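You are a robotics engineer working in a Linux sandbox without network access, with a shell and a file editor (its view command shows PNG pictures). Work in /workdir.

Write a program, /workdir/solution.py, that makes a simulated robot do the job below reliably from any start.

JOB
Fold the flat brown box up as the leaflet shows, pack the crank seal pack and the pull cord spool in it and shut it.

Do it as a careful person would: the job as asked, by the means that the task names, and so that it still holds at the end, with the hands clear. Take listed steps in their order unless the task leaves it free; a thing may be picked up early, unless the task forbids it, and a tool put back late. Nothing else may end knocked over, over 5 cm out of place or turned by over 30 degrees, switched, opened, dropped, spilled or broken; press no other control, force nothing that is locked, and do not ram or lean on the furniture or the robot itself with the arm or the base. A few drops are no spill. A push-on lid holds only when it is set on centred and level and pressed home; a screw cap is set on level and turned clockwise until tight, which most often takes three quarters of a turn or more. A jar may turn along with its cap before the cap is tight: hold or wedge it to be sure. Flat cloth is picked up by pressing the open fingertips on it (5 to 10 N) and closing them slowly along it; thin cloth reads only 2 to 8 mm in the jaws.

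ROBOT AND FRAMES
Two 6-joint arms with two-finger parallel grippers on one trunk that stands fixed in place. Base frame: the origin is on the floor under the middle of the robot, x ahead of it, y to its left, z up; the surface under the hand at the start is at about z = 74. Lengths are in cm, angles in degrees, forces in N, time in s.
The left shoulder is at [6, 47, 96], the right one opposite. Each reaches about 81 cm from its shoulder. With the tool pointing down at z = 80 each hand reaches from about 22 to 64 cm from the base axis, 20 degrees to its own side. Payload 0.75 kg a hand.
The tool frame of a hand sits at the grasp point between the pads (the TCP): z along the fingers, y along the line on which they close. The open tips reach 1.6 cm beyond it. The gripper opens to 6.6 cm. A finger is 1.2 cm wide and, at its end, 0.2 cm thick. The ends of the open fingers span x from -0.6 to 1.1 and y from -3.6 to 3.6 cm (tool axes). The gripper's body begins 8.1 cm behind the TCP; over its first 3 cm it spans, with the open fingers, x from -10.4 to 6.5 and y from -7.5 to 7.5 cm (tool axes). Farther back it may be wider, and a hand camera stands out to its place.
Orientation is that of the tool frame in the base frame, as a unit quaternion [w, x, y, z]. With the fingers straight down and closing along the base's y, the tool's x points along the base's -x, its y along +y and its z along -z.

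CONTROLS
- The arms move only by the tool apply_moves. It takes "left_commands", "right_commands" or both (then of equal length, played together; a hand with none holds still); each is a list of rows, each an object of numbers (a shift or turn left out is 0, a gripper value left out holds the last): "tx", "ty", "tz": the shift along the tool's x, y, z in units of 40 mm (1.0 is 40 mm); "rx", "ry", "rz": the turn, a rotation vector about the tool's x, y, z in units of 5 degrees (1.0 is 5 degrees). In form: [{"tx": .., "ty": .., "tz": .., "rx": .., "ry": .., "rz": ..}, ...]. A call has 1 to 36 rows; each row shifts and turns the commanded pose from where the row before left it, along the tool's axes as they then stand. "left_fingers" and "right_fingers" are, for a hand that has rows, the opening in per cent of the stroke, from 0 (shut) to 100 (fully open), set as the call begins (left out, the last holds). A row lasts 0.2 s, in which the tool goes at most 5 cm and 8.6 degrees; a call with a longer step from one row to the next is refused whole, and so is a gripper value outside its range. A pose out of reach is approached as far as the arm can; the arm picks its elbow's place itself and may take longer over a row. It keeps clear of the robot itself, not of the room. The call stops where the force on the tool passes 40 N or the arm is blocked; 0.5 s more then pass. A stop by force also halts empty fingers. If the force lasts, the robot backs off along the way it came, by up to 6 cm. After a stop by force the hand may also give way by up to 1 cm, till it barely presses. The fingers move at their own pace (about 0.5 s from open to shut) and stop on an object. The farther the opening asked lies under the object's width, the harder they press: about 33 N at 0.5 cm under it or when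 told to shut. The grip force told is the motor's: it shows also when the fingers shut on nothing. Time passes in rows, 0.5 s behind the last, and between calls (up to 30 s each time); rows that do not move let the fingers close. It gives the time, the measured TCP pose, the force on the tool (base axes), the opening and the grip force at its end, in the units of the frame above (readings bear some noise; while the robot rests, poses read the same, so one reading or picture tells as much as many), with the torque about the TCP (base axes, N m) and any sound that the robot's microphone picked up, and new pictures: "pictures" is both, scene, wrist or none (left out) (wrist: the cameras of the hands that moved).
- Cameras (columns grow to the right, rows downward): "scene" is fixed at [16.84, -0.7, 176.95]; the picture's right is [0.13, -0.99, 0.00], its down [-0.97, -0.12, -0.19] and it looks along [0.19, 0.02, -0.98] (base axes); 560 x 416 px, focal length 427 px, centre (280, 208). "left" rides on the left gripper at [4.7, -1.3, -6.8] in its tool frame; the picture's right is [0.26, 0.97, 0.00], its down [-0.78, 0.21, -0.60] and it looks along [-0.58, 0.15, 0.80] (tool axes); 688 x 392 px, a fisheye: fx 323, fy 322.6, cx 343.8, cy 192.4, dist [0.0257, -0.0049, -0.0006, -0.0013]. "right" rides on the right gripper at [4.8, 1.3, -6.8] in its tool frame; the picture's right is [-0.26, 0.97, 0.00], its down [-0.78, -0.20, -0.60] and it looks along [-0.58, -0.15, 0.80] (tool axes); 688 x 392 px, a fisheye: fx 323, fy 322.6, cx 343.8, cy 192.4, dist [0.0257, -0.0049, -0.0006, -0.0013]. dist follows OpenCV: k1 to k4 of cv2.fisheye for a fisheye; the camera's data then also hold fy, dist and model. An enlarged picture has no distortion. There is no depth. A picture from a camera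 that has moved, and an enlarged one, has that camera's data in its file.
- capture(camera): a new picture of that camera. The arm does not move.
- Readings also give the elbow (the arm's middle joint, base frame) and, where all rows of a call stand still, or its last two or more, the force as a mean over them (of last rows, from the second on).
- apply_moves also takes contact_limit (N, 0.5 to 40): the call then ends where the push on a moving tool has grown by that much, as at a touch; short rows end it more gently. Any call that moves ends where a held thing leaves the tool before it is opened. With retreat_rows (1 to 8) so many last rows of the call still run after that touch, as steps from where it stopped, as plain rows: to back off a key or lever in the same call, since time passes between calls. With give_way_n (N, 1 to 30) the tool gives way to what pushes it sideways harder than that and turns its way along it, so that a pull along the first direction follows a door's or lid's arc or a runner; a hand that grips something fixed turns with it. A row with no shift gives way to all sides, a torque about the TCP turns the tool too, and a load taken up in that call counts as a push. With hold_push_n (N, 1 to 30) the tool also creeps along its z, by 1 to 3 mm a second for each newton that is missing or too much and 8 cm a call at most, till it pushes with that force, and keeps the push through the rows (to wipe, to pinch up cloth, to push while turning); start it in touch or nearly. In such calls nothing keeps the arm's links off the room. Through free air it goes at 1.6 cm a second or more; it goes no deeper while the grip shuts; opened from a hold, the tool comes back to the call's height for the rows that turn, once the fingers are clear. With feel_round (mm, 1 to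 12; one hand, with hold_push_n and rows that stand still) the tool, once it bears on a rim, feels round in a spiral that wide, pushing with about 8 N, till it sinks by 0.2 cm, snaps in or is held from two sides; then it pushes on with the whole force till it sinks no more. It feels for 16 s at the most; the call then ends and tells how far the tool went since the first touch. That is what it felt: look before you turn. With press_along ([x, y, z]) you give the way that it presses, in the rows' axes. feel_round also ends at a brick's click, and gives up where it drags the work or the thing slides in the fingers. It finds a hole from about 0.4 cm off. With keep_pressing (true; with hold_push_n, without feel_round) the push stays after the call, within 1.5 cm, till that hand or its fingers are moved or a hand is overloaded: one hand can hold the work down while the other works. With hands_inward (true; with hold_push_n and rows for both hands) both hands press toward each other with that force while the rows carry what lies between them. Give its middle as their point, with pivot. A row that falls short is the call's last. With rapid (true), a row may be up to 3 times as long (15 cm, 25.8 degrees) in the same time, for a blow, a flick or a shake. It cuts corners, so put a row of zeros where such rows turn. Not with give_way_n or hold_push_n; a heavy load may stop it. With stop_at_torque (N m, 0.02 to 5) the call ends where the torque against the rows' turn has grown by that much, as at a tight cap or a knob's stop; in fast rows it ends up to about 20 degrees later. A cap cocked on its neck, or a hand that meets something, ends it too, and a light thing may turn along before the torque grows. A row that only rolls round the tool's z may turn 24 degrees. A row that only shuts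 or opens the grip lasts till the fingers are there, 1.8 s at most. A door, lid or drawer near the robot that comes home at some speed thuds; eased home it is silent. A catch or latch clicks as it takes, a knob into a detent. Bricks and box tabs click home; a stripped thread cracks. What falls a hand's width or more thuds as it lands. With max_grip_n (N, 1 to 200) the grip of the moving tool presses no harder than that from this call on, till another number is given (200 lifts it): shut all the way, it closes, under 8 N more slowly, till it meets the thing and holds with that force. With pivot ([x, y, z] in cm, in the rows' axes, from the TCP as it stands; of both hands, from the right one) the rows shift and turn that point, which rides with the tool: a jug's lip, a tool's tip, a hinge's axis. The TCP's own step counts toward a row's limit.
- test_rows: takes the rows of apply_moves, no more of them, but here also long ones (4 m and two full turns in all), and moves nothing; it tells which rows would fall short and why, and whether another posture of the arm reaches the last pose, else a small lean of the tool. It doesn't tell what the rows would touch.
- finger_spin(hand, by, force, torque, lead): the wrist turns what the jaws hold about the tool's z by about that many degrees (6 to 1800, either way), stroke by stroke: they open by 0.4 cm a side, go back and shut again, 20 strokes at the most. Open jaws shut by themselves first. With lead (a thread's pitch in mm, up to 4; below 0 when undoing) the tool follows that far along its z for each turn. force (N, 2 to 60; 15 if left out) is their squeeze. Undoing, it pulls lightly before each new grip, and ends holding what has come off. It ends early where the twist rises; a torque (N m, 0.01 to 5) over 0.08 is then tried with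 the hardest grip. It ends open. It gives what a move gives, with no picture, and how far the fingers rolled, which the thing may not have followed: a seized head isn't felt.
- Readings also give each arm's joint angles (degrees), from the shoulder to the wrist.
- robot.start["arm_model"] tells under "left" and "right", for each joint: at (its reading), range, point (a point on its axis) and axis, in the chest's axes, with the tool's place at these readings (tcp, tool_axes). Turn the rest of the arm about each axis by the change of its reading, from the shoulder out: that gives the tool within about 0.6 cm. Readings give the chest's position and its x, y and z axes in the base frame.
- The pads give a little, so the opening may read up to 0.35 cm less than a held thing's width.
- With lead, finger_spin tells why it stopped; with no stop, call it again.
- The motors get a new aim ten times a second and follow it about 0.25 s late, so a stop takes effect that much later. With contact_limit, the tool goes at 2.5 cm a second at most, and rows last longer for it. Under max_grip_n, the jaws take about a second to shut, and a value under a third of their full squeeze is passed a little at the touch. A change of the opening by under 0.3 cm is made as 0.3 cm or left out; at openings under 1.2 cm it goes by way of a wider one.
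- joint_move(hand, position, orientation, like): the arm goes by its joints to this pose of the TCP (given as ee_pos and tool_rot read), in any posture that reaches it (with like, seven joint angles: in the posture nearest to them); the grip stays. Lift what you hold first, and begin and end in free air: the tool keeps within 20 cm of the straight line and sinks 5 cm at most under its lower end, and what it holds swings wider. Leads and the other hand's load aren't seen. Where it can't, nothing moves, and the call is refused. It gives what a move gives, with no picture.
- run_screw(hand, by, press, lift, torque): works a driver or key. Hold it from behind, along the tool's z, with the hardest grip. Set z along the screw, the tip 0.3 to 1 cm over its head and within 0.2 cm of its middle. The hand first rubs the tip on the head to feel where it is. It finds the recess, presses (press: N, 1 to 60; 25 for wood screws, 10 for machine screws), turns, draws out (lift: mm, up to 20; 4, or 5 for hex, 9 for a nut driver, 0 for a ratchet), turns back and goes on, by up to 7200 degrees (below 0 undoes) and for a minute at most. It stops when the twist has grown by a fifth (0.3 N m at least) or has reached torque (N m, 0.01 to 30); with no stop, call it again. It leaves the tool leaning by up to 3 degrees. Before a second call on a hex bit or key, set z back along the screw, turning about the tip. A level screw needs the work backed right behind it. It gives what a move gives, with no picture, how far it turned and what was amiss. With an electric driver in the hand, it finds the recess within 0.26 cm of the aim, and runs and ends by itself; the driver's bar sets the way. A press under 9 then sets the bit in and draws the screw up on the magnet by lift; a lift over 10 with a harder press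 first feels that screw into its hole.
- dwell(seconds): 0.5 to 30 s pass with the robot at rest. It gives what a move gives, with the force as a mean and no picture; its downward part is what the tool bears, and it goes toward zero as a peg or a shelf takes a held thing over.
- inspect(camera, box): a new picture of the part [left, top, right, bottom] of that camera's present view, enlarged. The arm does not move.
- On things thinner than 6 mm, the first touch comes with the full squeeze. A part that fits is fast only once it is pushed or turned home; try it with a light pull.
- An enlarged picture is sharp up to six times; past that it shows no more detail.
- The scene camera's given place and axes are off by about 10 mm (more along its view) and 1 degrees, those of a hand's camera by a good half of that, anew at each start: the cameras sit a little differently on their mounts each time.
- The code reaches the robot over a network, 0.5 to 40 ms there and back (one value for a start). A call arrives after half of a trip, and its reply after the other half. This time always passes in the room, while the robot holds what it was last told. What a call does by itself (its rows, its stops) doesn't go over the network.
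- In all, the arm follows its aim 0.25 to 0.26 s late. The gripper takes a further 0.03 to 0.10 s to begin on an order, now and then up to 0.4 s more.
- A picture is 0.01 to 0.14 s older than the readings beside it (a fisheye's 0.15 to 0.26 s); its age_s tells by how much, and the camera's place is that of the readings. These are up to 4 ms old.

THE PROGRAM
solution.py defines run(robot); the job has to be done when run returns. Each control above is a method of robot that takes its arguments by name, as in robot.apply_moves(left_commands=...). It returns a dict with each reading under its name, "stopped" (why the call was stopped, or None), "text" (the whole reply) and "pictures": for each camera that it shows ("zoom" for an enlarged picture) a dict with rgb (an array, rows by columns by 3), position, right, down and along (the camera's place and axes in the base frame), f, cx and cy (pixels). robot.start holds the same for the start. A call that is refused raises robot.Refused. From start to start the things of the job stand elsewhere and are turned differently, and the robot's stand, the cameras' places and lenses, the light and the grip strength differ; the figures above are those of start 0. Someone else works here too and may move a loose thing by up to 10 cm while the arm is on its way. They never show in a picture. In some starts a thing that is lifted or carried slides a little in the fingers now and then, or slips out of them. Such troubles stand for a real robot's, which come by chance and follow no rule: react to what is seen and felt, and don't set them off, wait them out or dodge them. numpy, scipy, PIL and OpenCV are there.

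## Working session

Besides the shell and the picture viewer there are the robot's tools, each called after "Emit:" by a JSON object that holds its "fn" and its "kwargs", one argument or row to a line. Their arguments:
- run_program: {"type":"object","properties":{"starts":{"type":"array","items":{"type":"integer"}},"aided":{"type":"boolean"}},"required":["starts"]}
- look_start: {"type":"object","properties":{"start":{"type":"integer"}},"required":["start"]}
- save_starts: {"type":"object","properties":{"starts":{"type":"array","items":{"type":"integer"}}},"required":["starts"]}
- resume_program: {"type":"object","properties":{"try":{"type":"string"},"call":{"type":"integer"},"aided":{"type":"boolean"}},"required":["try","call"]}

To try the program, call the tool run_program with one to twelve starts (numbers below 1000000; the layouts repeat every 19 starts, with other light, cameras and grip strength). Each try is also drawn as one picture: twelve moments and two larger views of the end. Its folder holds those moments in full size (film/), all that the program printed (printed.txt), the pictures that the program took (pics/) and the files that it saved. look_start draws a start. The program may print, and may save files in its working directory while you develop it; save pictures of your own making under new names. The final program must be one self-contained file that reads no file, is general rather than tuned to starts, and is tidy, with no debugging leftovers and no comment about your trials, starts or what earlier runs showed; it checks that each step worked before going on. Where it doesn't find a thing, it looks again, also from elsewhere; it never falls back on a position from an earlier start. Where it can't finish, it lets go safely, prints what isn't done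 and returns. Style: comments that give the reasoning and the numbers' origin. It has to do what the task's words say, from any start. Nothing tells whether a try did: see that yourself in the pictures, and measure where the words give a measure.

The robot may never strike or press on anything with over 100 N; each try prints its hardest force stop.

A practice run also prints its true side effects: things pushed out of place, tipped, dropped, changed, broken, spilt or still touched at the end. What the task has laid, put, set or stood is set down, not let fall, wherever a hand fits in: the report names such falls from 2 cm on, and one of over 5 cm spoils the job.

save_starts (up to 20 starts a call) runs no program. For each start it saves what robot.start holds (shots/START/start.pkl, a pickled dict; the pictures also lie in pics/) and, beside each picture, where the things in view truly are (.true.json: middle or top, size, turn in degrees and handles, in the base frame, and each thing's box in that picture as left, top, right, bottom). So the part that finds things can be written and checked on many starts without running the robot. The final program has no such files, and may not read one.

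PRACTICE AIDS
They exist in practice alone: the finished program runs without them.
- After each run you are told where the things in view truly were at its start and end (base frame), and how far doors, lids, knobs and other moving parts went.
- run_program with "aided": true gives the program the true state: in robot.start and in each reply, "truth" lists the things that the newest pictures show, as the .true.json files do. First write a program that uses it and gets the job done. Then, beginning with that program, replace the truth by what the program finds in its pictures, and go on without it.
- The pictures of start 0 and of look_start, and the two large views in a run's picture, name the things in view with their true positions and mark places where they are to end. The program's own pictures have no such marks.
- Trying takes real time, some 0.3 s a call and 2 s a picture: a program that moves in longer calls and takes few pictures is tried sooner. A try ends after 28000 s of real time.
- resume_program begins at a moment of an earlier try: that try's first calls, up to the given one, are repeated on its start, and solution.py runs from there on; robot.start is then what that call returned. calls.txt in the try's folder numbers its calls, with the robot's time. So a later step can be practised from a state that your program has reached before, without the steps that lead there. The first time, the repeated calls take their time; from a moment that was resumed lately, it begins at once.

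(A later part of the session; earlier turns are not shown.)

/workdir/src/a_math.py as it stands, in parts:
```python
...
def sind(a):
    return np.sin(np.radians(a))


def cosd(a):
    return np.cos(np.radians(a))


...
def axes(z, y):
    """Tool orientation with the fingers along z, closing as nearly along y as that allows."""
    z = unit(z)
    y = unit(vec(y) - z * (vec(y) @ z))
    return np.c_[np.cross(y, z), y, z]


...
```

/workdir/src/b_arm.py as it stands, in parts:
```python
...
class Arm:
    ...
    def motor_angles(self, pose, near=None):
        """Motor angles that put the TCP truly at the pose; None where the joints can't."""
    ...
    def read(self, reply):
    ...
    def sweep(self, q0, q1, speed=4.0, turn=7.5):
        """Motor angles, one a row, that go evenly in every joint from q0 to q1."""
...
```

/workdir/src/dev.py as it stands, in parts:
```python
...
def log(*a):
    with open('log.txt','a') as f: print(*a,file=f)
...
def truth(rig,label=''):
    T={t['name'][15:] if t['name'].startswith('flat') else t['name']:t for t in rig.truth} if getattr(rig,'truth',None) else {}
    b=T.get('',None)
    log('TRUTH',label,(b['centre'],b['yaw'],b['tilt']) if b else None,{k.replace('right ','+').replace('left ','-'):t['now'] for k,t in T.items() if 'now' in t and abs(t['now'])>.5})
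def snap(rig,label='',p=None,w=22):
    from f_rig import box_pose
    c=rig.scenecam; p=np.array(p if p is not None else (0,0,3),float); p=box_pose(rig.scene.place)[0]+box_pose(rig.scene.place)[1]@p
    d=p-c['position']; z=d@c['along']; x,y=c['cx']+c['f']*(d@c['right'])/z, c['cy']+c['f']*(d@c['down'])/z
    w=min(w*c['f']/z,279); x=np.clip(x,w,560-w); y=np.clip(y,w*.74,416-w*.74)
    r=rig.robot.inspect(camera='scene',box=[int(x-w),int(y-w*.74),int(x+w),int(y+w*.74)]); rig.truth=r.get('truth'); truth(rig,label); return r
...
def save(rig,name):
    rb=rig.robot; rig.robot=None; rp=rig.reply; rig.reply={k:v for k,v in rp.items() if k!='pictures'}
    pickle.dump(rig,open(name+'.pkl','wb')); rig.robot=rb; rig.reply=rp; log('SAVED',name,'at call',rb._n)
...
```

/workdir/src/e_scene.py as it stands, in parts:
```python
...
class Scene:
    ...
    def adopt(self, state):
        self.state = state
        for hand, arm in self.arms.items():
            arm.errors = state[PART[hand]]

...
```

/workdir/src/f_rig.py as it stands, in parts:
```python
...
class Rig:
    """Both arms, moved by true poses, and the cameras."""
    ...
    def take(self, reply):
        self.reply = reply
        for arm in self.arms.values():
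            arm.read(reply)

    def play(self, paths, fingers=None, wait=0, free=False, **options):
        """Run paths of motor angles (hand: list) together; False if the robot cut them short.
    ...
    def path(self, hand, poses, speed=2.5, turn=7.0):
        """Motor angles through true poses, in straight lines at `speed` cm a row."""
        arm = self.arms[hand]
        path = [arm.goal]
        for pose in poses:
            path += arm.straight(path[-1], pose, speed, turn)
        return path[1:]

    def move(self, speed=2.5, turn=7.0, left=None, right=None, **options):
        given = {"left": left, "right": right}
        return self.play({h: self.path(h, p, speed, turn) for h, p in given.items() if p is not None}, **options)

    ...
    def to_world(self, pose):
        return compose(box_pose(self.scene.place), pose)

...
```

```bash
cd /workdir; cat src/e_scene.py src/f_rig.py src/dev.py; ls runs/007_start1 runs/007_start1/ov; cat dev/mont.py
```

```text
from d_card import *  #dev


# ---------------------------------------------------------------- what is known

N_ERRORS = len(ERROR_SPREAD)
PART = {"left": slice(0, N_ERRORS), "right": slice(N_ERRORS, 2 * N_ERRORS),
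        "scene": slice(2 * N_ERRORS, 2 * N_ERRORS + 6)}
PLACE = slice(2 * N_ERRORS + 6, 2 * N_ERRORS + 9)
ANGLES = slice(PLACE.stop, PLACE.stop + len(CREASES))
# What the error model leaves unexplained in a single picture (cm, degrees): play in the joints.
PICTURE_SPREAD = vec(0.08, 0.08, 0.08, 0.2, 0.2, 0.2)


class View:
    """A picture, the camera that took it and, for a hand's camera, the arm's angles then."""

    def __init__(self, camera, data, arm=None):
        self.camera, self.picture, self.arm = camera, Picture(data), arm
        self.q = arm.q.copy() if arm else None
        self.slack = np.zeros(6)

    def world_pose(self, state):
        errors = state[PART[self.camera]]
        return self.arm.camera_pose(self.q, errors) if self.arm else nudge(self.picture.pose, errors)

    def box_pose(self, state):
        return compose(invert(box_pose(state[PLACE])), self.world_pose(state))


class Scene:
    """A Kalman filter over the errors of arms and cameras, the box's place and its creases."""

    def __init__(self, arms):
        self.arms = arms
        self.state = np.zeros(ANGLES.stop)
        self.cov = np.diag(np.r_[ERROR_SPREAD, ERROR_SPREAD, 1, 1, 1.5, 1, 1, 1, 3, 3, 4,
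                                 [0.2] * len(CREASES)] ** 2)
        self.adopt(self.state)

    def adopt(self, state):
        self.state = state
        for hand, arm in self.arms.items():
            arm.errors = state[PART[hand]]

    @property
    def place(self):
        return self.state[PLACE]

    @property
    def angles(self):
        return dict(zip(CREASES, self.state[ANGLES]))

    def doubt(self, crease):
        i = ANGLES.start + CREASES.index(crease)
        return self.cov[i, i] ** 0.5

    def expect(self, crease, angle, spread):
        """Forget what was known of a crease: it has been moved to about this angle."""
        i = ANGLES.start + CREASES.index(crease)
        self.state[i], self.cov[i], self.cov[:, i] = angle, 0, 0
        self.cov[i, i] = spread ** 2

    def unsettle(self, shift, turn, place=None):
        """The box may have slid and turned by about this much (from `place`, if given)."""
        if place is not None:
            self.state[PLACE] = place
        self.cov[PLACE, PLACE] += np.diag(vec(shift, shift, turn) ** 2)

    def learn_mount(self, view):
        found = fit_mount(view.picture, view.arm)
        if found is None:
            return False
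        seen, information = found
        rows = np.eye(len(self.state))[PART[view.camera]][6:12]
        # The finger's measured shape is itself good to about 0.3 mm and 0.2 degrees.
        noise = np.linalg.inv(information + 1e-3 * np.eye(6)) + np.diag(vec(0.03, 0.03, 0.05, 0.2, 0.2, 0.2) ** 2)
        gain = self.cov @ rows.T @ np.linalg.inv(rows @ self.cov @ rows.T + noise)
        self.adopt(self.state + gain @ (seen - rows @ self.state))
        self.cov = self.cov - gain @ rows @ self.cov
        return True

    def evidence(self, view, state, matches, scale):
        """One picture's normal equations on the state, with its own slack eliminated."""
        panel, local, seen, normals, _ = matches
        base = view.box_pose(state)

        def residuals(y):
            shifts, turns = stacked(dict(zip(CREASES, y[6:])))
            points = shifts[panel] + np.einsum("nij,nj->ni", turns[panel], local)
            return ((view.picture.project(points, nudge(base, y[:6])) - seen) * normals).sum(1)

        r, J = jacobian(residuals, np.r_[view.slack, state[ANGLES]])
        H, g = robust_step(r, J, scale)
        chain = np.zeros((len(H), len(state)))
        chain[6:, ANGLES] = np.eye(len(CREASES))
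        for i in np.r_[PART[view.camera], PLACE]:
            p, R = view.box_pose(state + 1e-3 * (np.arange(len(state)) == i))
            chain[:6, i] = np.r_[p - base[0], rotvec(R @ base[1].T)] / 1e-3
        own = np.diag(1 / PICTURE_SPREAD ** 2)
        inverse, pull, link = np.linalg.inv(H[:6, :6] + own), g[:6] + own @ view.slack, H[:6] @ chain
        return (chain.T @ H @ chain - link.T @ inverse @ link, chain.T @ g - link.T @ inverse @ pull,
                lambda step: view.slack - inverse @ (pull + link @ step), r)

    def fit(self, views, reaches, first=None):
        """Fit the state to the pictures without adopting it.

        Returns the state, its covariance, and per panel how many outline points fit within a
        pixel or so and how many should have shown.
        """
        prior = np.linalg.inv(self.cov)
        state = (self.state if first is None else first).copy()
        for view in views:
            view.slack = np.zeros(6)
        for reach in reaches:
            angles = dict(zip(CREASES, state[ANGLES]))
            matches = [silhouette(v.picture, nudge(v.box_pose(state), v.slack), angles, reach) for v in views]
            for _ in range(2):
                parts = [self.evidence(v, state, m, max(0.5, reach / 5)) for v, m in zip(views, matches)]
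                H = prior + sum(p[0] for p in parts)
                step = -np.linalg.solve(H, prior @ (state - self.state) + sum(p[1] for p in parts))
                state = state + step
                for view, part in zip(views, parts):
                    view.slack = part[2](step)
        fitting = sum(np.bincount(m[0][np.abs(p[3]) < 1.2], minlength=len(PANELS)) for m, p in zip(matches, parts))
        due = sum(np.bincount(m[4], minlength=len(PANELS)) for m in matches)
        return state, np.linalg.inv(H), fitting, due

    def update(self, views, reaches=(20, 12, 7, 4, 2.5), firsts=(None,), least=25):
        """Adopt the best fit from these first guesses, if at least `least` points bear it out."""
        state, cov, fitting, due = max((self.fit(views, reaches, f) for f in firsts), key=lambda f: f[2].sum())
        self.fitting, self.due = dict(zip(PANELS, fitting)), dict(zip(PANELS, due))
        if fitting.sum() < least:
            return False
        self.adopt(state)
        self.cov = cov
        return True
from e_scene import *  #dev


# ---------------------------------------------------------------- moving

class Rig:
    """Both arms, moved by true poses, and the cameras."""

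    def __init__(self, robot):
        self.robot, self.reply = robot, robot.start
        self.arms = {hand: Arm(hand, robot.start) for hand in HANDS}
        self.scene = Scene(self.arms)

    def take(self, reply):
        self.reply = reply
        for arm in self.arms.values():
            arm.read(reply)

    def play(self, paths, fingers=None, wait=0, free=False, **options):
        """Run paths of motor angles (hand: list) together; False if the robot cut them short.

        fingers gives openings in cm; wait adds rows at rest; free says that nothing is touched
        on the way, so that the joints' lag can be learned from it.
        """
        count = max(max(len(path) for path in paths.values()) + wait, 1)
        paths = {hand: list(path) + [path[-1] if len(path) else self.arms[hand].goal] * (count - len(path))
                 for hand, path in paths.items()}
        for hand, width in (fingers or {}).items():
            options[hand + "_fingers"] = float(np.clip(100 * width / 6.6, 0, 100))
        for i in range(0, count, 36):
            before = {hand: self.arms[hand].q for hand in paths}
            rows = {hand + "_commands": self.arms[hand].rows(path[i:i + 36]) for hand, path in paths.items()}
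            self.take(self.robot.apply_moves(**rows, **options))
            trace(self, paths)  #dev
            if self.reply["stopped"] or "out of reach" in self.reply["text"]:
                for hand in paths:
                    self.arms[hand].resync()
                return False
        if free:
            for hand in paths:
                self.arms[hand].learn_lag(self.arms[hand].q - before[hand])
        return True

    def path(self, hand, poses, speed=2.5, turn=7.0):
        """Motor angles through true poses, in straight lines at `speed` cm a row."""
        arm = self.arms[hand]
        path = [arm.goal]
        for pose in poses:
            path += arm.straight(path[-1], pose, speed, turn)
        return path[1:]

    def move(self, speed=2.5, turn=7.0, left=None, right=None, **options):
        given = {"left": left, "right": right}
        return self.play({h: self.path(h, p, speed, turn) for h, p in given.items() if p is not None}, **options)

    def views(self, *cameras):
        return [View(c, self.robot.capture(camera=c)["pictures"][c], self.arms.get(c)) for c in cameras]

    def to_world(self, pose):
        return compose(box_pose(self.scene.place), pose)

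    def tip(self, hand):
        """Where the middle of the fingertips truly is, in the box frame."""
        p, R = compose(invert(box_pose(self.scene.place)), self.arms[hand].true_pose())
        return p + R @ TIP
import numpy as np,pickle,json,builtins,cv2,os
np.set_printoptions(precision=2,suppress=True,linewidth=220)
def log(*a):
    with open('log.txt','a') as f: print(*a,file=f)
builtins.log=log
def trace(rig,paths):
    from f_rig import compose,invert,box_pose,TIP
    r=rig.reply; ex=[l[:260] for l in r['text'].split('\n') if not l.startswith(('left_','right_','time_s','chest','left joints','right joints','stops so'))and l.strip()]
    s='#%d t%.1f'%(rig.robot._n if isinstance(rig.robot._n,int) else 0,r['time_s'])
    for h in paths:
        a=rig.arms[h]; B=invert(box_pose(rig.scene.place)); p,R=compose(B,a.true_pose(a.goal)); g=p+R@TIP
        s+=f' {h[0].upper()}{g} e{rig.tip(h)-g} F{np.round(B[1]@a.force).astype(int)} o{a.opening:.1f}'
    log(s,*ex)
builtins.trace=trace
def overlay(scene,v,name=None):
    from f_rig import stacked,EDGE_PANEL,EDGE_POINT,nudge,silhouette
    pose=nudge(v.box_pose(scene.state),v.slack); sh,tu=stacked(scene.angles)
    P=sh[EDGE_PANEL]+np.einsum('nij,nj->ni',tu[EDGE_PANEL],EDGE_POINT); im=(255*(v.picture.rgb/255).clip(0,1)**.75).astype('u1')
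    for x in v.picture.project(P,pose):
        if np.abs(x).max()<2000: cv2.circle(im,tuple(np.int32(np.round(x))),0,(255,0,0),-1)
    for x in silhouette(v.picture,pose,scene.angles,2)[2]: cv2.circle(im,tuple(np.int32(np.round(x))),0,(0,255,0),-1)
    if name: os.makedirs('ov',exist_ok=True); cv2.imwrite('ov/'+name+'.png',im[...,::-1])
    return im
builtins.overlay=overlay
def truth(rig,label=''):
    T={t['name'][15:] if t['name'].startswith('flat') else t['name']:t for t in rig.truth} if getattr(rig,'truth',None) else {}
    b=T.get('',None)
    log('TRUTH',label,(b['centre'],b['yaw'],b['tilt']) if b else None,{k.replace('right ','+').replace('left ','-'):t['now'] for k,t in T.items() if 'now' in t and abs(t['now'])>.5})
def snap(rig,label='',p=None,w=22):
    from f_rig import box_pose
    c=rig.scenecam; p=np.array(p if p is not None else (0,0,3),float); p=box_pose(rig.scene.place)[0]+box_pose(rig.scene.place)[1]@p
    d=p-c['position']; z=d@c['along']; x,y=c['cx']+c['f']*(d@c['right'])/z, c['cy']+c['f']*(d@c['down'])/z
    w=min(w*c['f']/z,279); x=np.clip(x,w,560-w); y=np.clip(y,w*.74,416-w*.74)
    r=rig.robot.inspect(camera='scene',box=[int(x-w),int(y-w*.74),int(x+w),int(y+w*.74)]); rig.truth=r.get('truth'); truth(rig,label); return r
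builtins.snap=snap; builtins.truth=truth
def save(rig,name):
    rb=rig.robot; rig.robot=None; rp=rig.reply; rig.reply={k:v for k,v in rp.items() if k!='pictures'}
    pickle.dump(rig,open(name+'.pkl','wb')); rig.robot=rb; rig.reply=rp; log('SAVED',name,'at call',rb._n)
builtins.save=save
runs/007_start1:
cal.pkl
calls.txt
film
film.png
log.txt
ov
pics
printed.txt
solution.py

runs/007_start1/ov:
0left.png
0right.png
1left.png
1right.png
2left.png
2right.png
3left.png
3right.png
4left.png
4right.png
import sys,glob
from PIL import Image,ImageDraw
# usage: mont.py cols scale files...
def mont(fs,cols,sc=1,out='/workdir/pics/z.png'):
    ims=[Image.open(f).convert('RGB') for f in fs]; ims=[i.resize((int(i.width*sc),int(i.height*sc)),Image.LANCZOS) for i in ims]
    w=max(i.width for i in ims);h=max(i.height for i in ims)
    W=Image.new('RGB',(w*cols,h*((len(ims)+cols-1)//cols)))
    for j,(f,i) in enumerate(zip(fs,ims)):
        ImageDraw.Draw(i).text((3,3),f.split('/')[-1][:-4],fill=(255,255,0)); W.paste(i,(w*(j%cols),h*(j//cols)))
    W.save(out)
if __name__=='__main__': mont(sys.argv[3:],int(sys.argv[1]),float(sys.argv[2]))
```

View /workdir/start0/pics/000_scene.png

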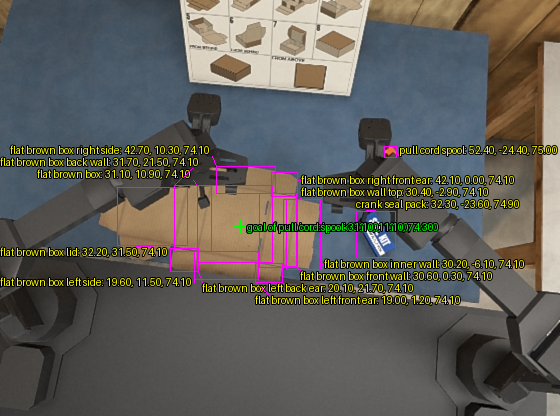

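```bash
cd /workdir; python3 dev/mont.py 2 1 runs/007_start1/ov/{1,3,4}{left,right}.png; cat runs/007_start1/calls.txt | cut -c1-150; ls pics | head -50
```

```text
1 3.1 s apply_moves
2 3.1 s capture
3 3.2 s capture
4 6.9 s apply_moves
5 6.9 s capture
6 7.0 s capture
7 11.2 s apply_moves
8 11.3 s capture
9 11.3 s capture
10 15.9 s apply_moves
11 15.9 s capture
12 16.0 s capture
13 20.2 s apply_moves
14 20.2 s capture
15 20.3 s capture
m0.png
m18.png
m9.png
rect0.png
rect1.png
z.png
```

View /workdir/pics/z.png

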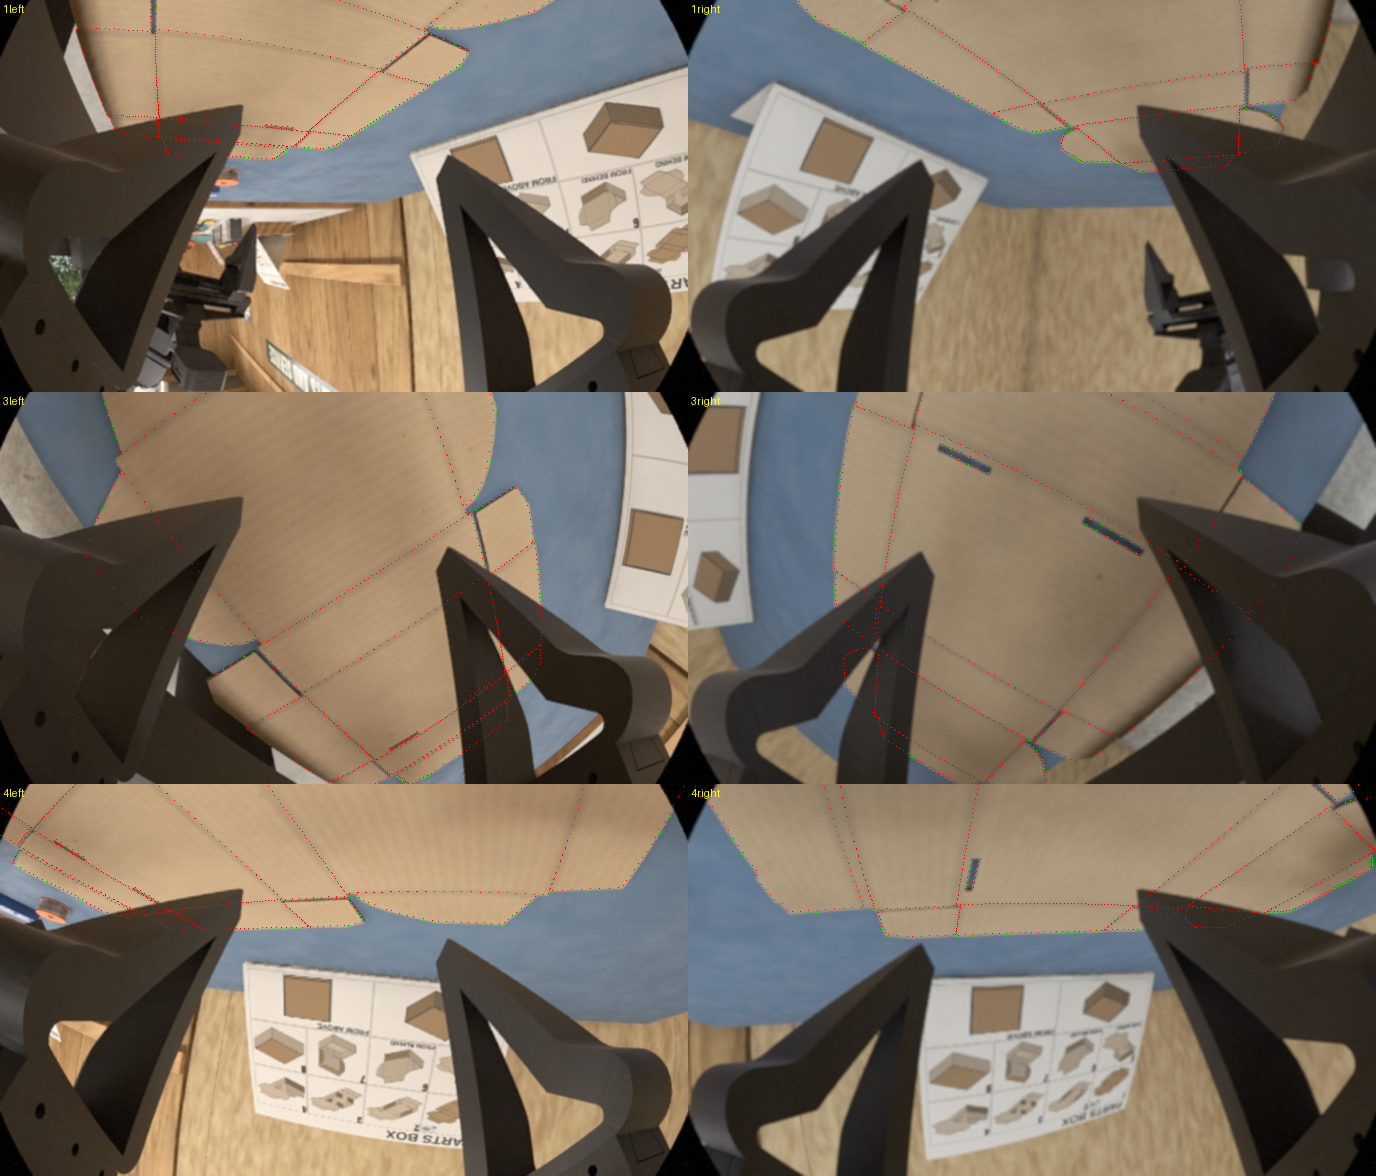

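```bash
cd /workdir
cat >> src/dev.py <<'E'
def load(robot,path):
    rig=pickle.load(open('/workdir/runs/'+path+'.pkl','rb')); rig.robot=robot; rig.reply=robot.start; rig.scene.adopt(rig.scene.state); return rig
builtins.load=load
def tr(rig,label=''):
    rig.truth=rig.reply.get('truth'); truth(rig,label)
builtins.tr=tr
E
cat > solution.py <<'E'
import sys
sys.path.insert(0,'/workdir/src')
import dev
from f_rig import *
def at(rig,tip,z,y,off=TIP):
    R=axes(z,y); return rig.to_world((vec(tip)-R@off,R))
def run(robot):
    rig=load(robot,'007_start1/cal'); L,R=rig.arms['left'],rig.arms['right']
    snap(rig,'start')
    zr,yr=(0.1,0.55,-1),(1,0,0)
    zl,yl=(0,-0.1,-1),(1,0,0)
    P={}
    for h,a,p in (('left',L,at(rig,(15.5,3,6),zl,yl)),('right',R,at(rig,(-2,-4,6),zr,yr))):
        q=a.motor_angles(p); log(h,q); P[h]=a.sweep(a.goal,q)
    rig.play(P,fingers={'left':0,'right':0},free=True)
    rig.move(1.5,left=[at(rig,(15.5,3,1),zl,yl)],right=[at(rig,(-2,-4,1),zr,yr)])
    rig.move(.4,left=[at(rig,(15.5,3,-.2),zl,yl)],right=[at(rig,(-2,-4,-.8),zr,yr)])
    snap(rig,'down')
    save(rig,'down')
    rig.move(.4,left=[at(rig,(14.2,3,-.1),zl,yl)]); tr(rig,'push')
    for a in (10,20,35,50,70,90):
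        r=5.55
        rig.move(.4,left=[at(rig,(8.65+r*cosd(a),3,r*sind(a)*(1 if a<60 else .85)-.1),zl,yl)]); tr(rig,a)
        if a in(20,50,90): snap(rig,a)
    rig.move(1,left=[at(rig,(15,3,5),zl,yl)]); snap(rig,'off')
    rig.take(robot.dwell(seconds=5)); snap(rig,'5s')
    save(rig,'e')
E
```

```text
(no output)
```

Emit:
{"fn": "resume_program", "kwargs": {
  "try": "007_start1",
  "call": 15,
  "aided": true
}}

```text
start 1: the program ran to its end; ended at 46 s after 19 calls; force stops 0; side effects: pb is still touched; picture: runs/008_start1/film.png
truly, at the start (base frame, cm): flat brown box middle [32.0, 11.5, 74.1], turned 2.0 degrees; crank seal pack middle [30.2, -30.9, 74.9], turned -1.0 degrees; flat brown box inside top [32.0, 11.6, 74.3], turned 2.0 degrees; pull cord spool middle [34.4, -18.1, 75.0], turned -73.0 degrees; flat brown box front wall middle [32.4, 0.9, 74.1], turned to -0.0 degrees (shut 90.0, open 0.0); flat brown box wall top middle [32.4, -2.3, 74.1], turned to -0.0 degrees (shut 90.0, open 0.0); flat brown box left front ear middle [20.8, 0.9, 74.1], turned to -0.0 degrees (shut 90.0, open 0.0); flat brown box left side middle [20.5, 11.1, 74.1], turned to -0.0 degrees (shut 90.0, open 0.0); flat brown box inner wall middle [32.5, -5.5, 74.1], turned to -0.0 degrees (shut 90.0, open 0.0); flat brown box right front ear middle [43.9, 1.5, 74.1], turned to -0.0 degrees (shut 90.0, open 0.0); flat brown box right side middle [43.6, 11.8, 74.1], turned to -0.0 degrees (shut 90.0, open 0.0); flat brown box back wall middle [31.7, 22.0, 74.1], turned to -0.0 degrees (shut 90.0, open 0.0); flat brown box left back ear middle [20.2, 21.4, 74.1], turned to 0.0 degrees (shut 90.0, open 0.0); flat brown box right back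 ear middle [43.3, 22.1, 74.1], turned to 0.0 degrees (shut 90.0, open 0.0); flat brown box lid middle [31.4, 32.1, 74.1], turned to 0.0 degrees (shut 90.0, open 0.0); flat brown box left lid wing middle [21.0, 32.1, 74.1], turned to 0.0 degrees (shut 90.0, open 0.0)
truly, at the end (base frame, cm): flat brown box middle [32.4, 12.2, 74.1], turned 2.0 degrees; crank seal pack middle [30.2, -30.9, 74.9], turned -1.0 degrees; flat brown box inside top [32.4, 12.3, 74.3], turned 2.0 degrees; pull cord spool middle [34.4, -18.1, 75.0], turned -73.0 degrees; flat brown box front wall middle [32.7, 1.6, 74.1], turned to 0.0 degrees (shut 90.0, open 0.0); flat brown box right side middle [43.9, 12.5, 74.2], turned to 0.0 degrees (shut 90.0, open 0.0); flat brown box wall top middle [32.8, -1.6, 74.2], turned to -0.0 degrees (shut 90.0, open 0.0); flat brown box right back ear middle [43.6, 22.8, 74.2], turned to 0.0 degrees (shut 90.0, open 0.0); flat brown box left front ear middle [21.1, 1.6, 74.2], turned to 0.0 degrees (shut 90.0, open 0.0); flat brown box left side middle [20.8, 11.8, 74.2], turned to 0.0 degrees (shut 90.0, open 0.0); flat brown box inner wall middle [32.9, -4.8, 74.2], turned to -0.0 degrees (shut 90.0, open 0.0); flat brown box right front ear middle [44.2, 2.3, 74.2], turned to 0.0 degrees (shut 90.0, open 0.0); flat brown box back wall middle [32.0, 22.7, 74.1], turned to 0.0 degrees (shut 90.0, open 0.0); flat brown box left back ear middle [20.5, 22.1, 74.2], turned to 0.0 degrees (shut 90.0, open 0.0); flat brown box right lid wing middle [42.1, 33.4, 74.2], turned to 0.0 degrees (shut 90.0, open 0.0); flat brown box lid middle [31.7, 32.8, 74.2], turned to -0.0 degrees (shut 90.0, open 0.0)
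truly, parts that move: flat brown box front wall turns from 90 (shut) to 0 (open) degrees: -0 at the start, -0 to -0 on the way, 0 at the end; flat brown box wall top turns from 90 (shut) to 0 (open) degrees: -0 at the start, -0 to -0 on the way, -0 at the end; flat brown box left front ear turns from 90 (shut) to 0 (open) degrees: -0 at the start, -0 to -0 on the way, 0 at the end; flat brown box left side turns from 90 (shut) to 0 (open) degrees: -0 at the start, -0 to -0 on the way, 0 at the end; flat brown box inner wall turns from 90 (shut) to 0 (open) degrees: -0 at the start, -0 to -0 on the way, -0 at the end; flat brown box right front ear turns from 90 (shut) to 0 (open) degrees: -0 at the start, -0 to -0 on the way, 0 at the end; flat brown box right side turns from 90 (shut) to 0 (open) degrees: -0 at the start, -0 to -0 on the way, 0 at the end; flat brown box back wall turns from 90 (shut) to 0 (open) degrees: -0 at the start, -0 to -0 on the way, 0 at the end
```

```bash
cd /workdir; cat runs/008_start1/log.txt; ls runs/008_start1/pics; python3 dev/mont.py 3 0.7 $(ls runs/008_start1/pics/*zoom*.png | tail -6)
```

```text
TRUTH start ([32.0, 11.5, 74.1], 2.0, 0) {}
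left [-34.89  40.91  75.03  -7.8   60.76  54.31]
right [ 61.5   40.04  82.84  20.45  31.04 142.29]
#3 t25.7 L[15.5  3.   6. ] e[-0.17  0.1  -0.79] F[-8  5  1] o0.0 R[-2. -4.  6.] e[ 0.25  0.06 -0.05] F[-2 -5  3] o0.0
#4 t27.1 L[15.5  3.   1. ] e[-0.31  0.18 -0.67] F[ 2 -1  2] o0.0 R[-2. -4.  1.] e[ 0.32 -0.13  0.02] F[-3 -5  3] o0.0
#5 t28.6 L[15.5  3.  -0.2] e[-0.31  0.19  0.14] F[-9  8 17] o0.0 R[-2.  -4.  -0.8] e[0.63 0.48 1.3 ] F[-4 -7 12] o0.0
TRUTH down ([32.3, 12.0, 74.1], 2.0, 0) {}
SAVED down at call 6
#7 t30.0 L[14.2  3.  -0.1] e[-0.02 -0.4   0.45] F[ 8 -6 -4] o0.0
TRUTH push ([32.3, 12.0, 74.1], 2.0, 0) {}
#8 t31.1 L[14.12  3.    0.86] e[-0.18 -0.25  0.38] F[ 3 -2 -4] o0.0
TRUTH 10 ([32.3, 12.0, 74.1], 2.0, 0) {}
#9 t32.3 L[13.86  3.    1.8 ] e[ 0.04 -0.23  0.33] F[ 7 -6 -4] o0.0
TRUTH 20 ([32.3, 12.1, 74.1], 2.0, 0) {}
TRUTH 20 ([32.3, 12.1, 74.1], 2.0, 0) {}
#11 t33.6 L[13.2   3.    3.08] e[ 0.11 -0.14  0.47] F[ 6 -5 -3] o0.0
TRUTH 35 ([32.3, 12.1, 74.1], 2.0, 0) {}
#12 t35.0 L[12.22  3.    4.15] e[ 0.12 -0.22  0.42] F[ 7 -5 -4] o0.0
TRUTH 50 ([32.3, 12.1, 74.1], 2.0, 0) {}
TRUTH 50 ([32.3, 12.1, 74.1], 2.0, 0) {}
#14 t36.6 L[10.55  3.    4.33] e[ 0.03 -0.2   0.41] F[ 6 -5 -3] o0.0
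TRUTH 70 ([32.3, 12.1, 74.1], 2.0, 0) {}
#15 t38.1 L[8.65 3.   4.62] e[-0.02 -0.12  0.47] F[ 7 -5 -3] o0.0
TRUTH 90 ([32.3, 12.1, 74.1], 2.0, 0) {}
TRUTH 90 ([32.3, 12.1, 74.1], 2.0, 0) {}
#17 t40.1 L[15.  3.  5.] e[-0.14 -0.03 -0.54] F[-8  5  1] o0.0
TRUTH off ([32.3, 12.1, 74.1], 2.0, 0) {}
TRUTH 5s ([32.4, 12.2, 74.1], 2.0, 0) {}
SAVED e at call 20
018_right.json
018_right.png
019_zoom.json
019_zoom.png
024_zoom.json
024_zoom.png
029_zoom.json
029_zoom.png
032_zoom.json
032_zoom.png
036_zoom.json
036_zoom.png
038_zoom.json
038_zoom.png
041_zoom.json
041_zoom.png
```

View /workdir/pics/z.png

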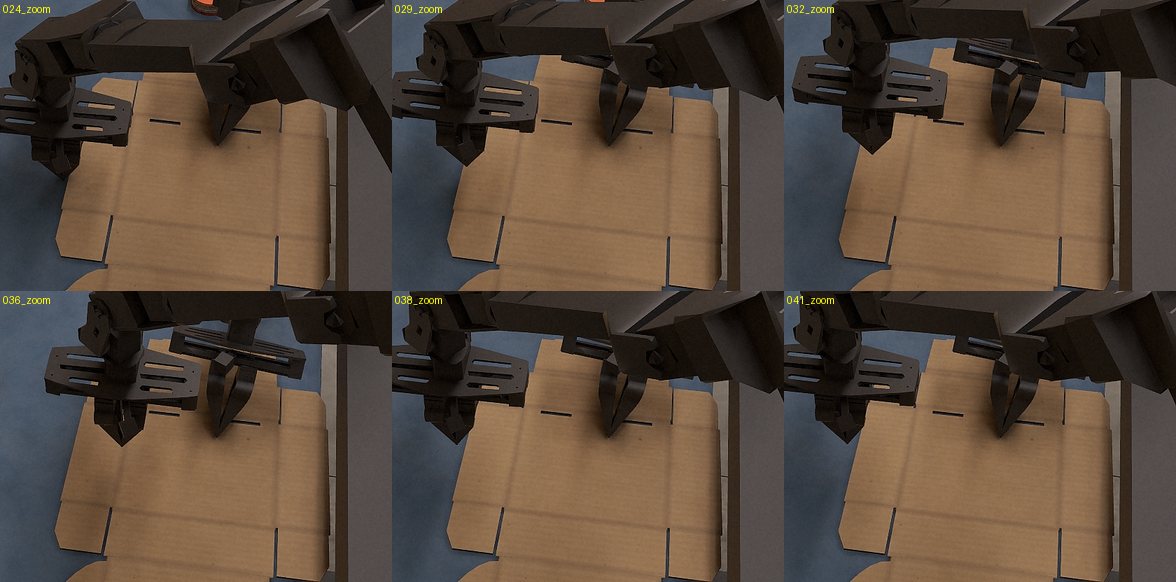

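```bash
cd /workdir; python3 - <<'E'
s=open('src/dev.py').read()
s=s.replace("    log(s,*ex)\n","""    log(s,*ex)
    with open('dyn.jsonl','a') as f:
        for h,a in rig.arms.items():
            print(json.dumps(dict(n=rig.robot._n,t=r['time_s'],h=h,moved=h in paths,aim=list(a.ik(a.command,a.q) if a.ik(a.command,a.q) is not None else a.aim),goal=list(a.goal),q=list(a.q),F=list(a.force),T=r[h+'_wrist_torque'],stopped=r['stopped'])),file=f)
""")
open('src/dev.py','w').write(s)
E
cat > solution.py <<'E'
import sys
sys.path.insert(0,'/workdir/src')
import dev
from f_rig import *
def run(robot):
    rig=Rig(robot); rng=np.random.default_rng(1)
    for a in rig.arms.values(): a.lag[:]=0
    for k,(x,y,z,lx,ly) in enumerate([(40,14,90,0,0),(28,16,88,0,30),(34,12,88,25,15)]):
        P={}
        for h,a in rig.arms.items():
            s=a.side; R=rot((-s*ly,-lx,0))@DOWN
            P[h]=a.sweep(a.goal,a.motor_angles((vec(x,s*y,z),R)))
        rig.play(P)
        for d in (2.5,-2.5,.3,.3,.4,.5,.5,.5,1,-.3,-.3,-.4,-.5,-.5,-.5,-1):
            rig.play({h:[a.goal+d*vec(1,1,-1,1,1,1)*f for f in ((.25,.5,.75,1) if abs(d)>1 else (1,))] for h,a in rig.arms.items()})
            if abs(d)>1: rig.play({h:[] for h in HANDS},wait=5)
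E
```

```text
(no output)
```

Emit:
{"fn": "run_program", "kwargs": {
  "starts": [1,8]
}}

```text
start 1: the program ran to its end; ended at 54 s after 57 calls; force stops 0; side effects: none; picture: runs/009_start1/film.png
truly, at the start (base frame, cm): flat brown box middle [32.0, 11.5, 74.1], turned 2.0 degrees; crank seal pack middle [30.2, -30.9, 74.9], turned -1.0 degrees; flat brown box inside top [32.0, 11.6, 74.3], turned 2.0 degrees; pull cord spool middle [34.4, -18.1, 75.0], turned -73.0 degrees; flat brown box front wall middle [32.4, 0.9, 74.1], turned to -0.0 degrees (shut 90.0, open 0.0); flat brown box wall top middle [32.4, -2.3, 74.1], turned to -0.0 degrees (shut 90.0, open 0.0); flat brown box left front ear middle [20.8, 0.9, 74.1], turned to -0.0 degrees (shut 90.0, open 0.0); flat brown box left side middle [20.5, 11.1, 74.1], turned to -0.0 degrees (shut 90.0, open 0.0); flat brown box inner wall middle [32.5, -5.5, 74.1], turned to -0.0 degrees (shut 90.0, open 0.0); flat brown box right front ear middle [43.9, 1.5, 74.1], turned to -0.0 degrees (shut 90.0, open 0.0); flat brown box right side middle [43.6, 11.8, 74.1], turned to -0.0 degrees (shut 90.0, open 0.0); flat brown box back wall middle [31.7, 22.0, 74.1], turned to -0.0 degrees (shut 90.0, open 0.0); flat brown box left back ear middle [20.2, 21.4, 74.1], turned to 0.0 degrees (shut 90.0, open 0.0); flat brown box right back ear middle [43.3, 22.1, 74.1], turned to 0.0 degrees (shut 90.0, open 0.0); flat brown box lid middle [31.4, 32.1, 74.1], turned to 0.0 degrees (shut 90.0, open 0.0); flat brown box left lid wing middle [21.0, 32.1, 74.1], turned to 0.0 degrees (shut 90.0, open 0.0)
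truly, at the end (base frame, cm): flat brown box middle [32.0, 11.5, 74.1], turned 2.0 degrees; crank seal pack middle [30.2, -30.9, 74.9], turned -1.0 degrees; flat brown box inside top [32.0, 11.6, 74.3], turned 2.0 degrees; pull cord spool middle [34.4, -18.1, 75.0], turned -73.0 degrees; flat brown box inner wall middle [32.5, -5.5, 74.1], turned to -0.0 degrees (shut 90.0, open 0.0); flat brown box wall top middle [32.4, -2.3, 74.1], turned to -0.0 degrees (shut 90.0, open 0.0); flat brown box right side middle [43.6, 11.8, 74.1], turned to -0.0 degrees (shut 90.0, open 0.0); flat brown box front wall middle [32.4, 0.9, 74.1], turned to -0.0 degrees (shut 90.0, open 0.0); flat brown box back wall middle [31.7, 22.0, 74.1], turned to -0.0 degrees (shut 90.0, open 0.0); flat brown box left side middle [20.5, 11.1, 74.1], turned to -0.0 degrees (shut 90.0, open 0.0); flat brown box right front ear middle [43.9, 1.5, 74.1], turned to -0.0 degrees (shut 90.0, open 0.0); flat brown box right back ear middle [43.3, 22.1, 74.1], turned to 0.0 degrees (shut 90.0, open 0.0); flat brown box left front ear middle [20.8, 0.9, 74.1], turned to -0.0 degrees (shut 90.0, open 0.0); flat brown box left back ear middle [20.2, 21.4, 74.1], turned to 0.0 degrees (shut 90.0, open 0.0); flat brown box lid middle [31.4, 32.1, 74.1], turned to 0.0 degrees (shut 90.0, open 0.0); flat brown box right lid wing middle [41.8, 32.7, 74.1], turned to 0.0 degrees (shut 90.0, open 0.0)
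truly, parts that move: flat brown box front wall turns from 90 (shut) to 0 (open) degrees: -0 at the start, -0 to -0 on the way, -0 at the end; flat brown box wall top turns from 90 (shut) to 0 (open) degrees: -0 at the start, -0 to -0 on the way, -0 at the end; flat brown box left front ear turns from 90 (shut) to 0 (open) degrees: -0 at the start, -0 to -0 on the way, -0 at the end; flat brown box left side turns from 90 (shut) to 0 (open) degrees: -0 at the start, -0 to -0 on the way, -0 at the end; flat brown box inner wall turns from 90 (shut) to 0 (open) degrees: -0 at the start, -0 to -0 on the way, -0 at the end; flat brown box right front ear turns from 90 (shut) to 0 (open) degrees: -0 at the start, -0 to -0 on the way, -0 at the end; flat brown box right side turns from 90 (shut) to 0 (open) degrees: -0 at the start, -0 to -0 on the way, -0 at the end; flat brown box back wall turns from 90 (shut) to 0 (open) degrees: -0 at the start, -0 to -0 on the way, -0 at the end

start 8: the program ran to its end; ended at 53 s after 57 calls; force stops 0; side effects: none; picture: runs/009_start8/film.png
truly, at the start (base frame, cm): flat brown box middle [28.1, 8.7, 74.1], turned -37.0 degrees; crank seal pack middle [34.2, -18.2, 74.9], turned -53.0 degrees; flat brown box inside top [28.2, 8.8, 74.3], turned -37.0 degrees; pull cord spool middle [47.6, -17.6, 75.0], turned 134.0 degrees; flat brown box back wall middle [34.4, 17.1, 74.1], turned to -0.0 degrees (shut 90.0, open 0.0); flat brown box right back ear middle [43.5, 10.0, 74.1], turned to 0.0 degrees (shut 90.0, open 0.0); flat brown box lid middle [40.4, 25.2, 74.1], turned to -0.0 degrees (shut 90.0, open 0.0); flat brown box right lid wing middle [48.9, 19.3, 74.1], turned to 0.0 degrees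 (shut 90.0, open 0.0); flat brown box right side middle [37.4, 1.8, 74.1], turned to -0.0 degrees (shut 90.0, open 0.0); flat brown box left back ear middle [24.9, 23.8, 74.1], turned to 0.0 degrees (shut 90.0, open 0.0); flat brown box left lid wing middle [32.2, 31.7, 74.1], turned to 0.0 degrees (shut 90.0, open 0.0); flat brown box lid flap middle [46.1, 32.9, 74.1], turned to 0.0 degrees (shut 90.0, open 0.0); flat brown box left side middle [18.8, 15.5, 74.1], turned to -0.0 degrees (shut 90.0, open 0.0); flat brown box front wall middle [21.8, 0.2, 74.1], turned to -0.0 degrees (shut 90.0, open 0.0); flat brown box right front ear middle [31.2, -6.5, 74.1], turned to -0.0 degrees (shut 90.0, open 0.0); leaflet middle [68.4, 24.4, 87.3], turned -102.0 degrees
truly, at the end (base frame, cm): flat brown box middle [28.1, 8.7, 74.1], turned -37.0 degrees; crank seal pack middle [34.2, -18.2, 74.9], turned -53.0 degrees; flat brown box inside top [28.2, 8.8, 74.3], turned -37.0 degrees; pull cord spool middle [47.6, -17.6, 75.0], turned 134.0 degrees; flat brown box right front ear middle [31.2, -6.5, 74.1], turned to -0.0 degrees (shut 90.0, open 0.0); flat brown box back wall middle [34.4, 17.1, 74.1], turned to -0.0 degrees (shut 90.0, open 0.0); flat brown box right back ear middle [43.5, 10.0, 74.1], turned to 0.0 degrees (shut 90.0, open 0.0); flat brown box right side middle [37.4, 1.8, 74.1], turned to -0.0 degrees (shut 90.0, open 0.0); flat brown box left back ear middle [24.9, 23.8, 74.1], turned to 0.0 degrees (shut 90.0, open 0.0); flat brown box lid middle [40.4, 25.2, 74.1], turned to -0.0 degrees (shut 90.0, open 0.0); flat brown box left side middle [18.8, 15.5, 74.1], turned to -0.0 degrees (shut 90.0, open 0.0); flat brown box wall top middle [19.8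, -2.4, 74.1], turned to -0.0 degrees (shut 90.0, open 0.0); flat brown box front wall middle [21.8, 0.2, 74.1], turned to -0.0 degrees (shut 90.0, open 0.0); flat brown box inner wall middle [17.9, -5.0, 74.1], turned to -0.0 degrees (shut 90.0, open 0.0); flat brown box right lid wing middle [48.9, 19.3, 74.1], turned to 0.0 degrees (shut 90.0, open 0.0); flat brown box left lid wing middle [32.2, 31.7, 74.1], turned to 0.0 degrees (shut 90.0, open 0.0)
truly, parts that move: flat brown box back wall turns from 90 (shut) to 0 (open) degrees: -0 at the start, -0 to -0 on the way, -0 at the end; flat brown box right back ear turns from 90 (shut) to 0 (open) degrees: 0 at the start, 0 to 0 on the way, 0 at the end; flat brown box lid turns from 90 (shut) to 0 (open) degrees: -0 at the start, -0 to -0 on the way, -0 at the end; flat brown box right lid wing turns from 90 (shut) to 0 (open) degrees: 0 at the start, 0 to 0 on the way, 0 at the end; flat brown box right side turns from 90 (shut) to 0 (open) degrees: -0 at the start, -0 to -0 on the way, -0 at the end; flat brown box left back ear turns from 90 (shut) to 0 (open) degrees: 0 at the start, 0 to 0 on the way, 0 at the end; flat brown box left lid wing turns from 90 (shut) to 0 (open) degrees: 0 at the start, 0 to 0 on the way, 0 at the end; flat brown box lid flap turns from 90 (shut) to 0 (open) degrees: 0 at the start, 0 to 0 on the way, 0 at the end
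```

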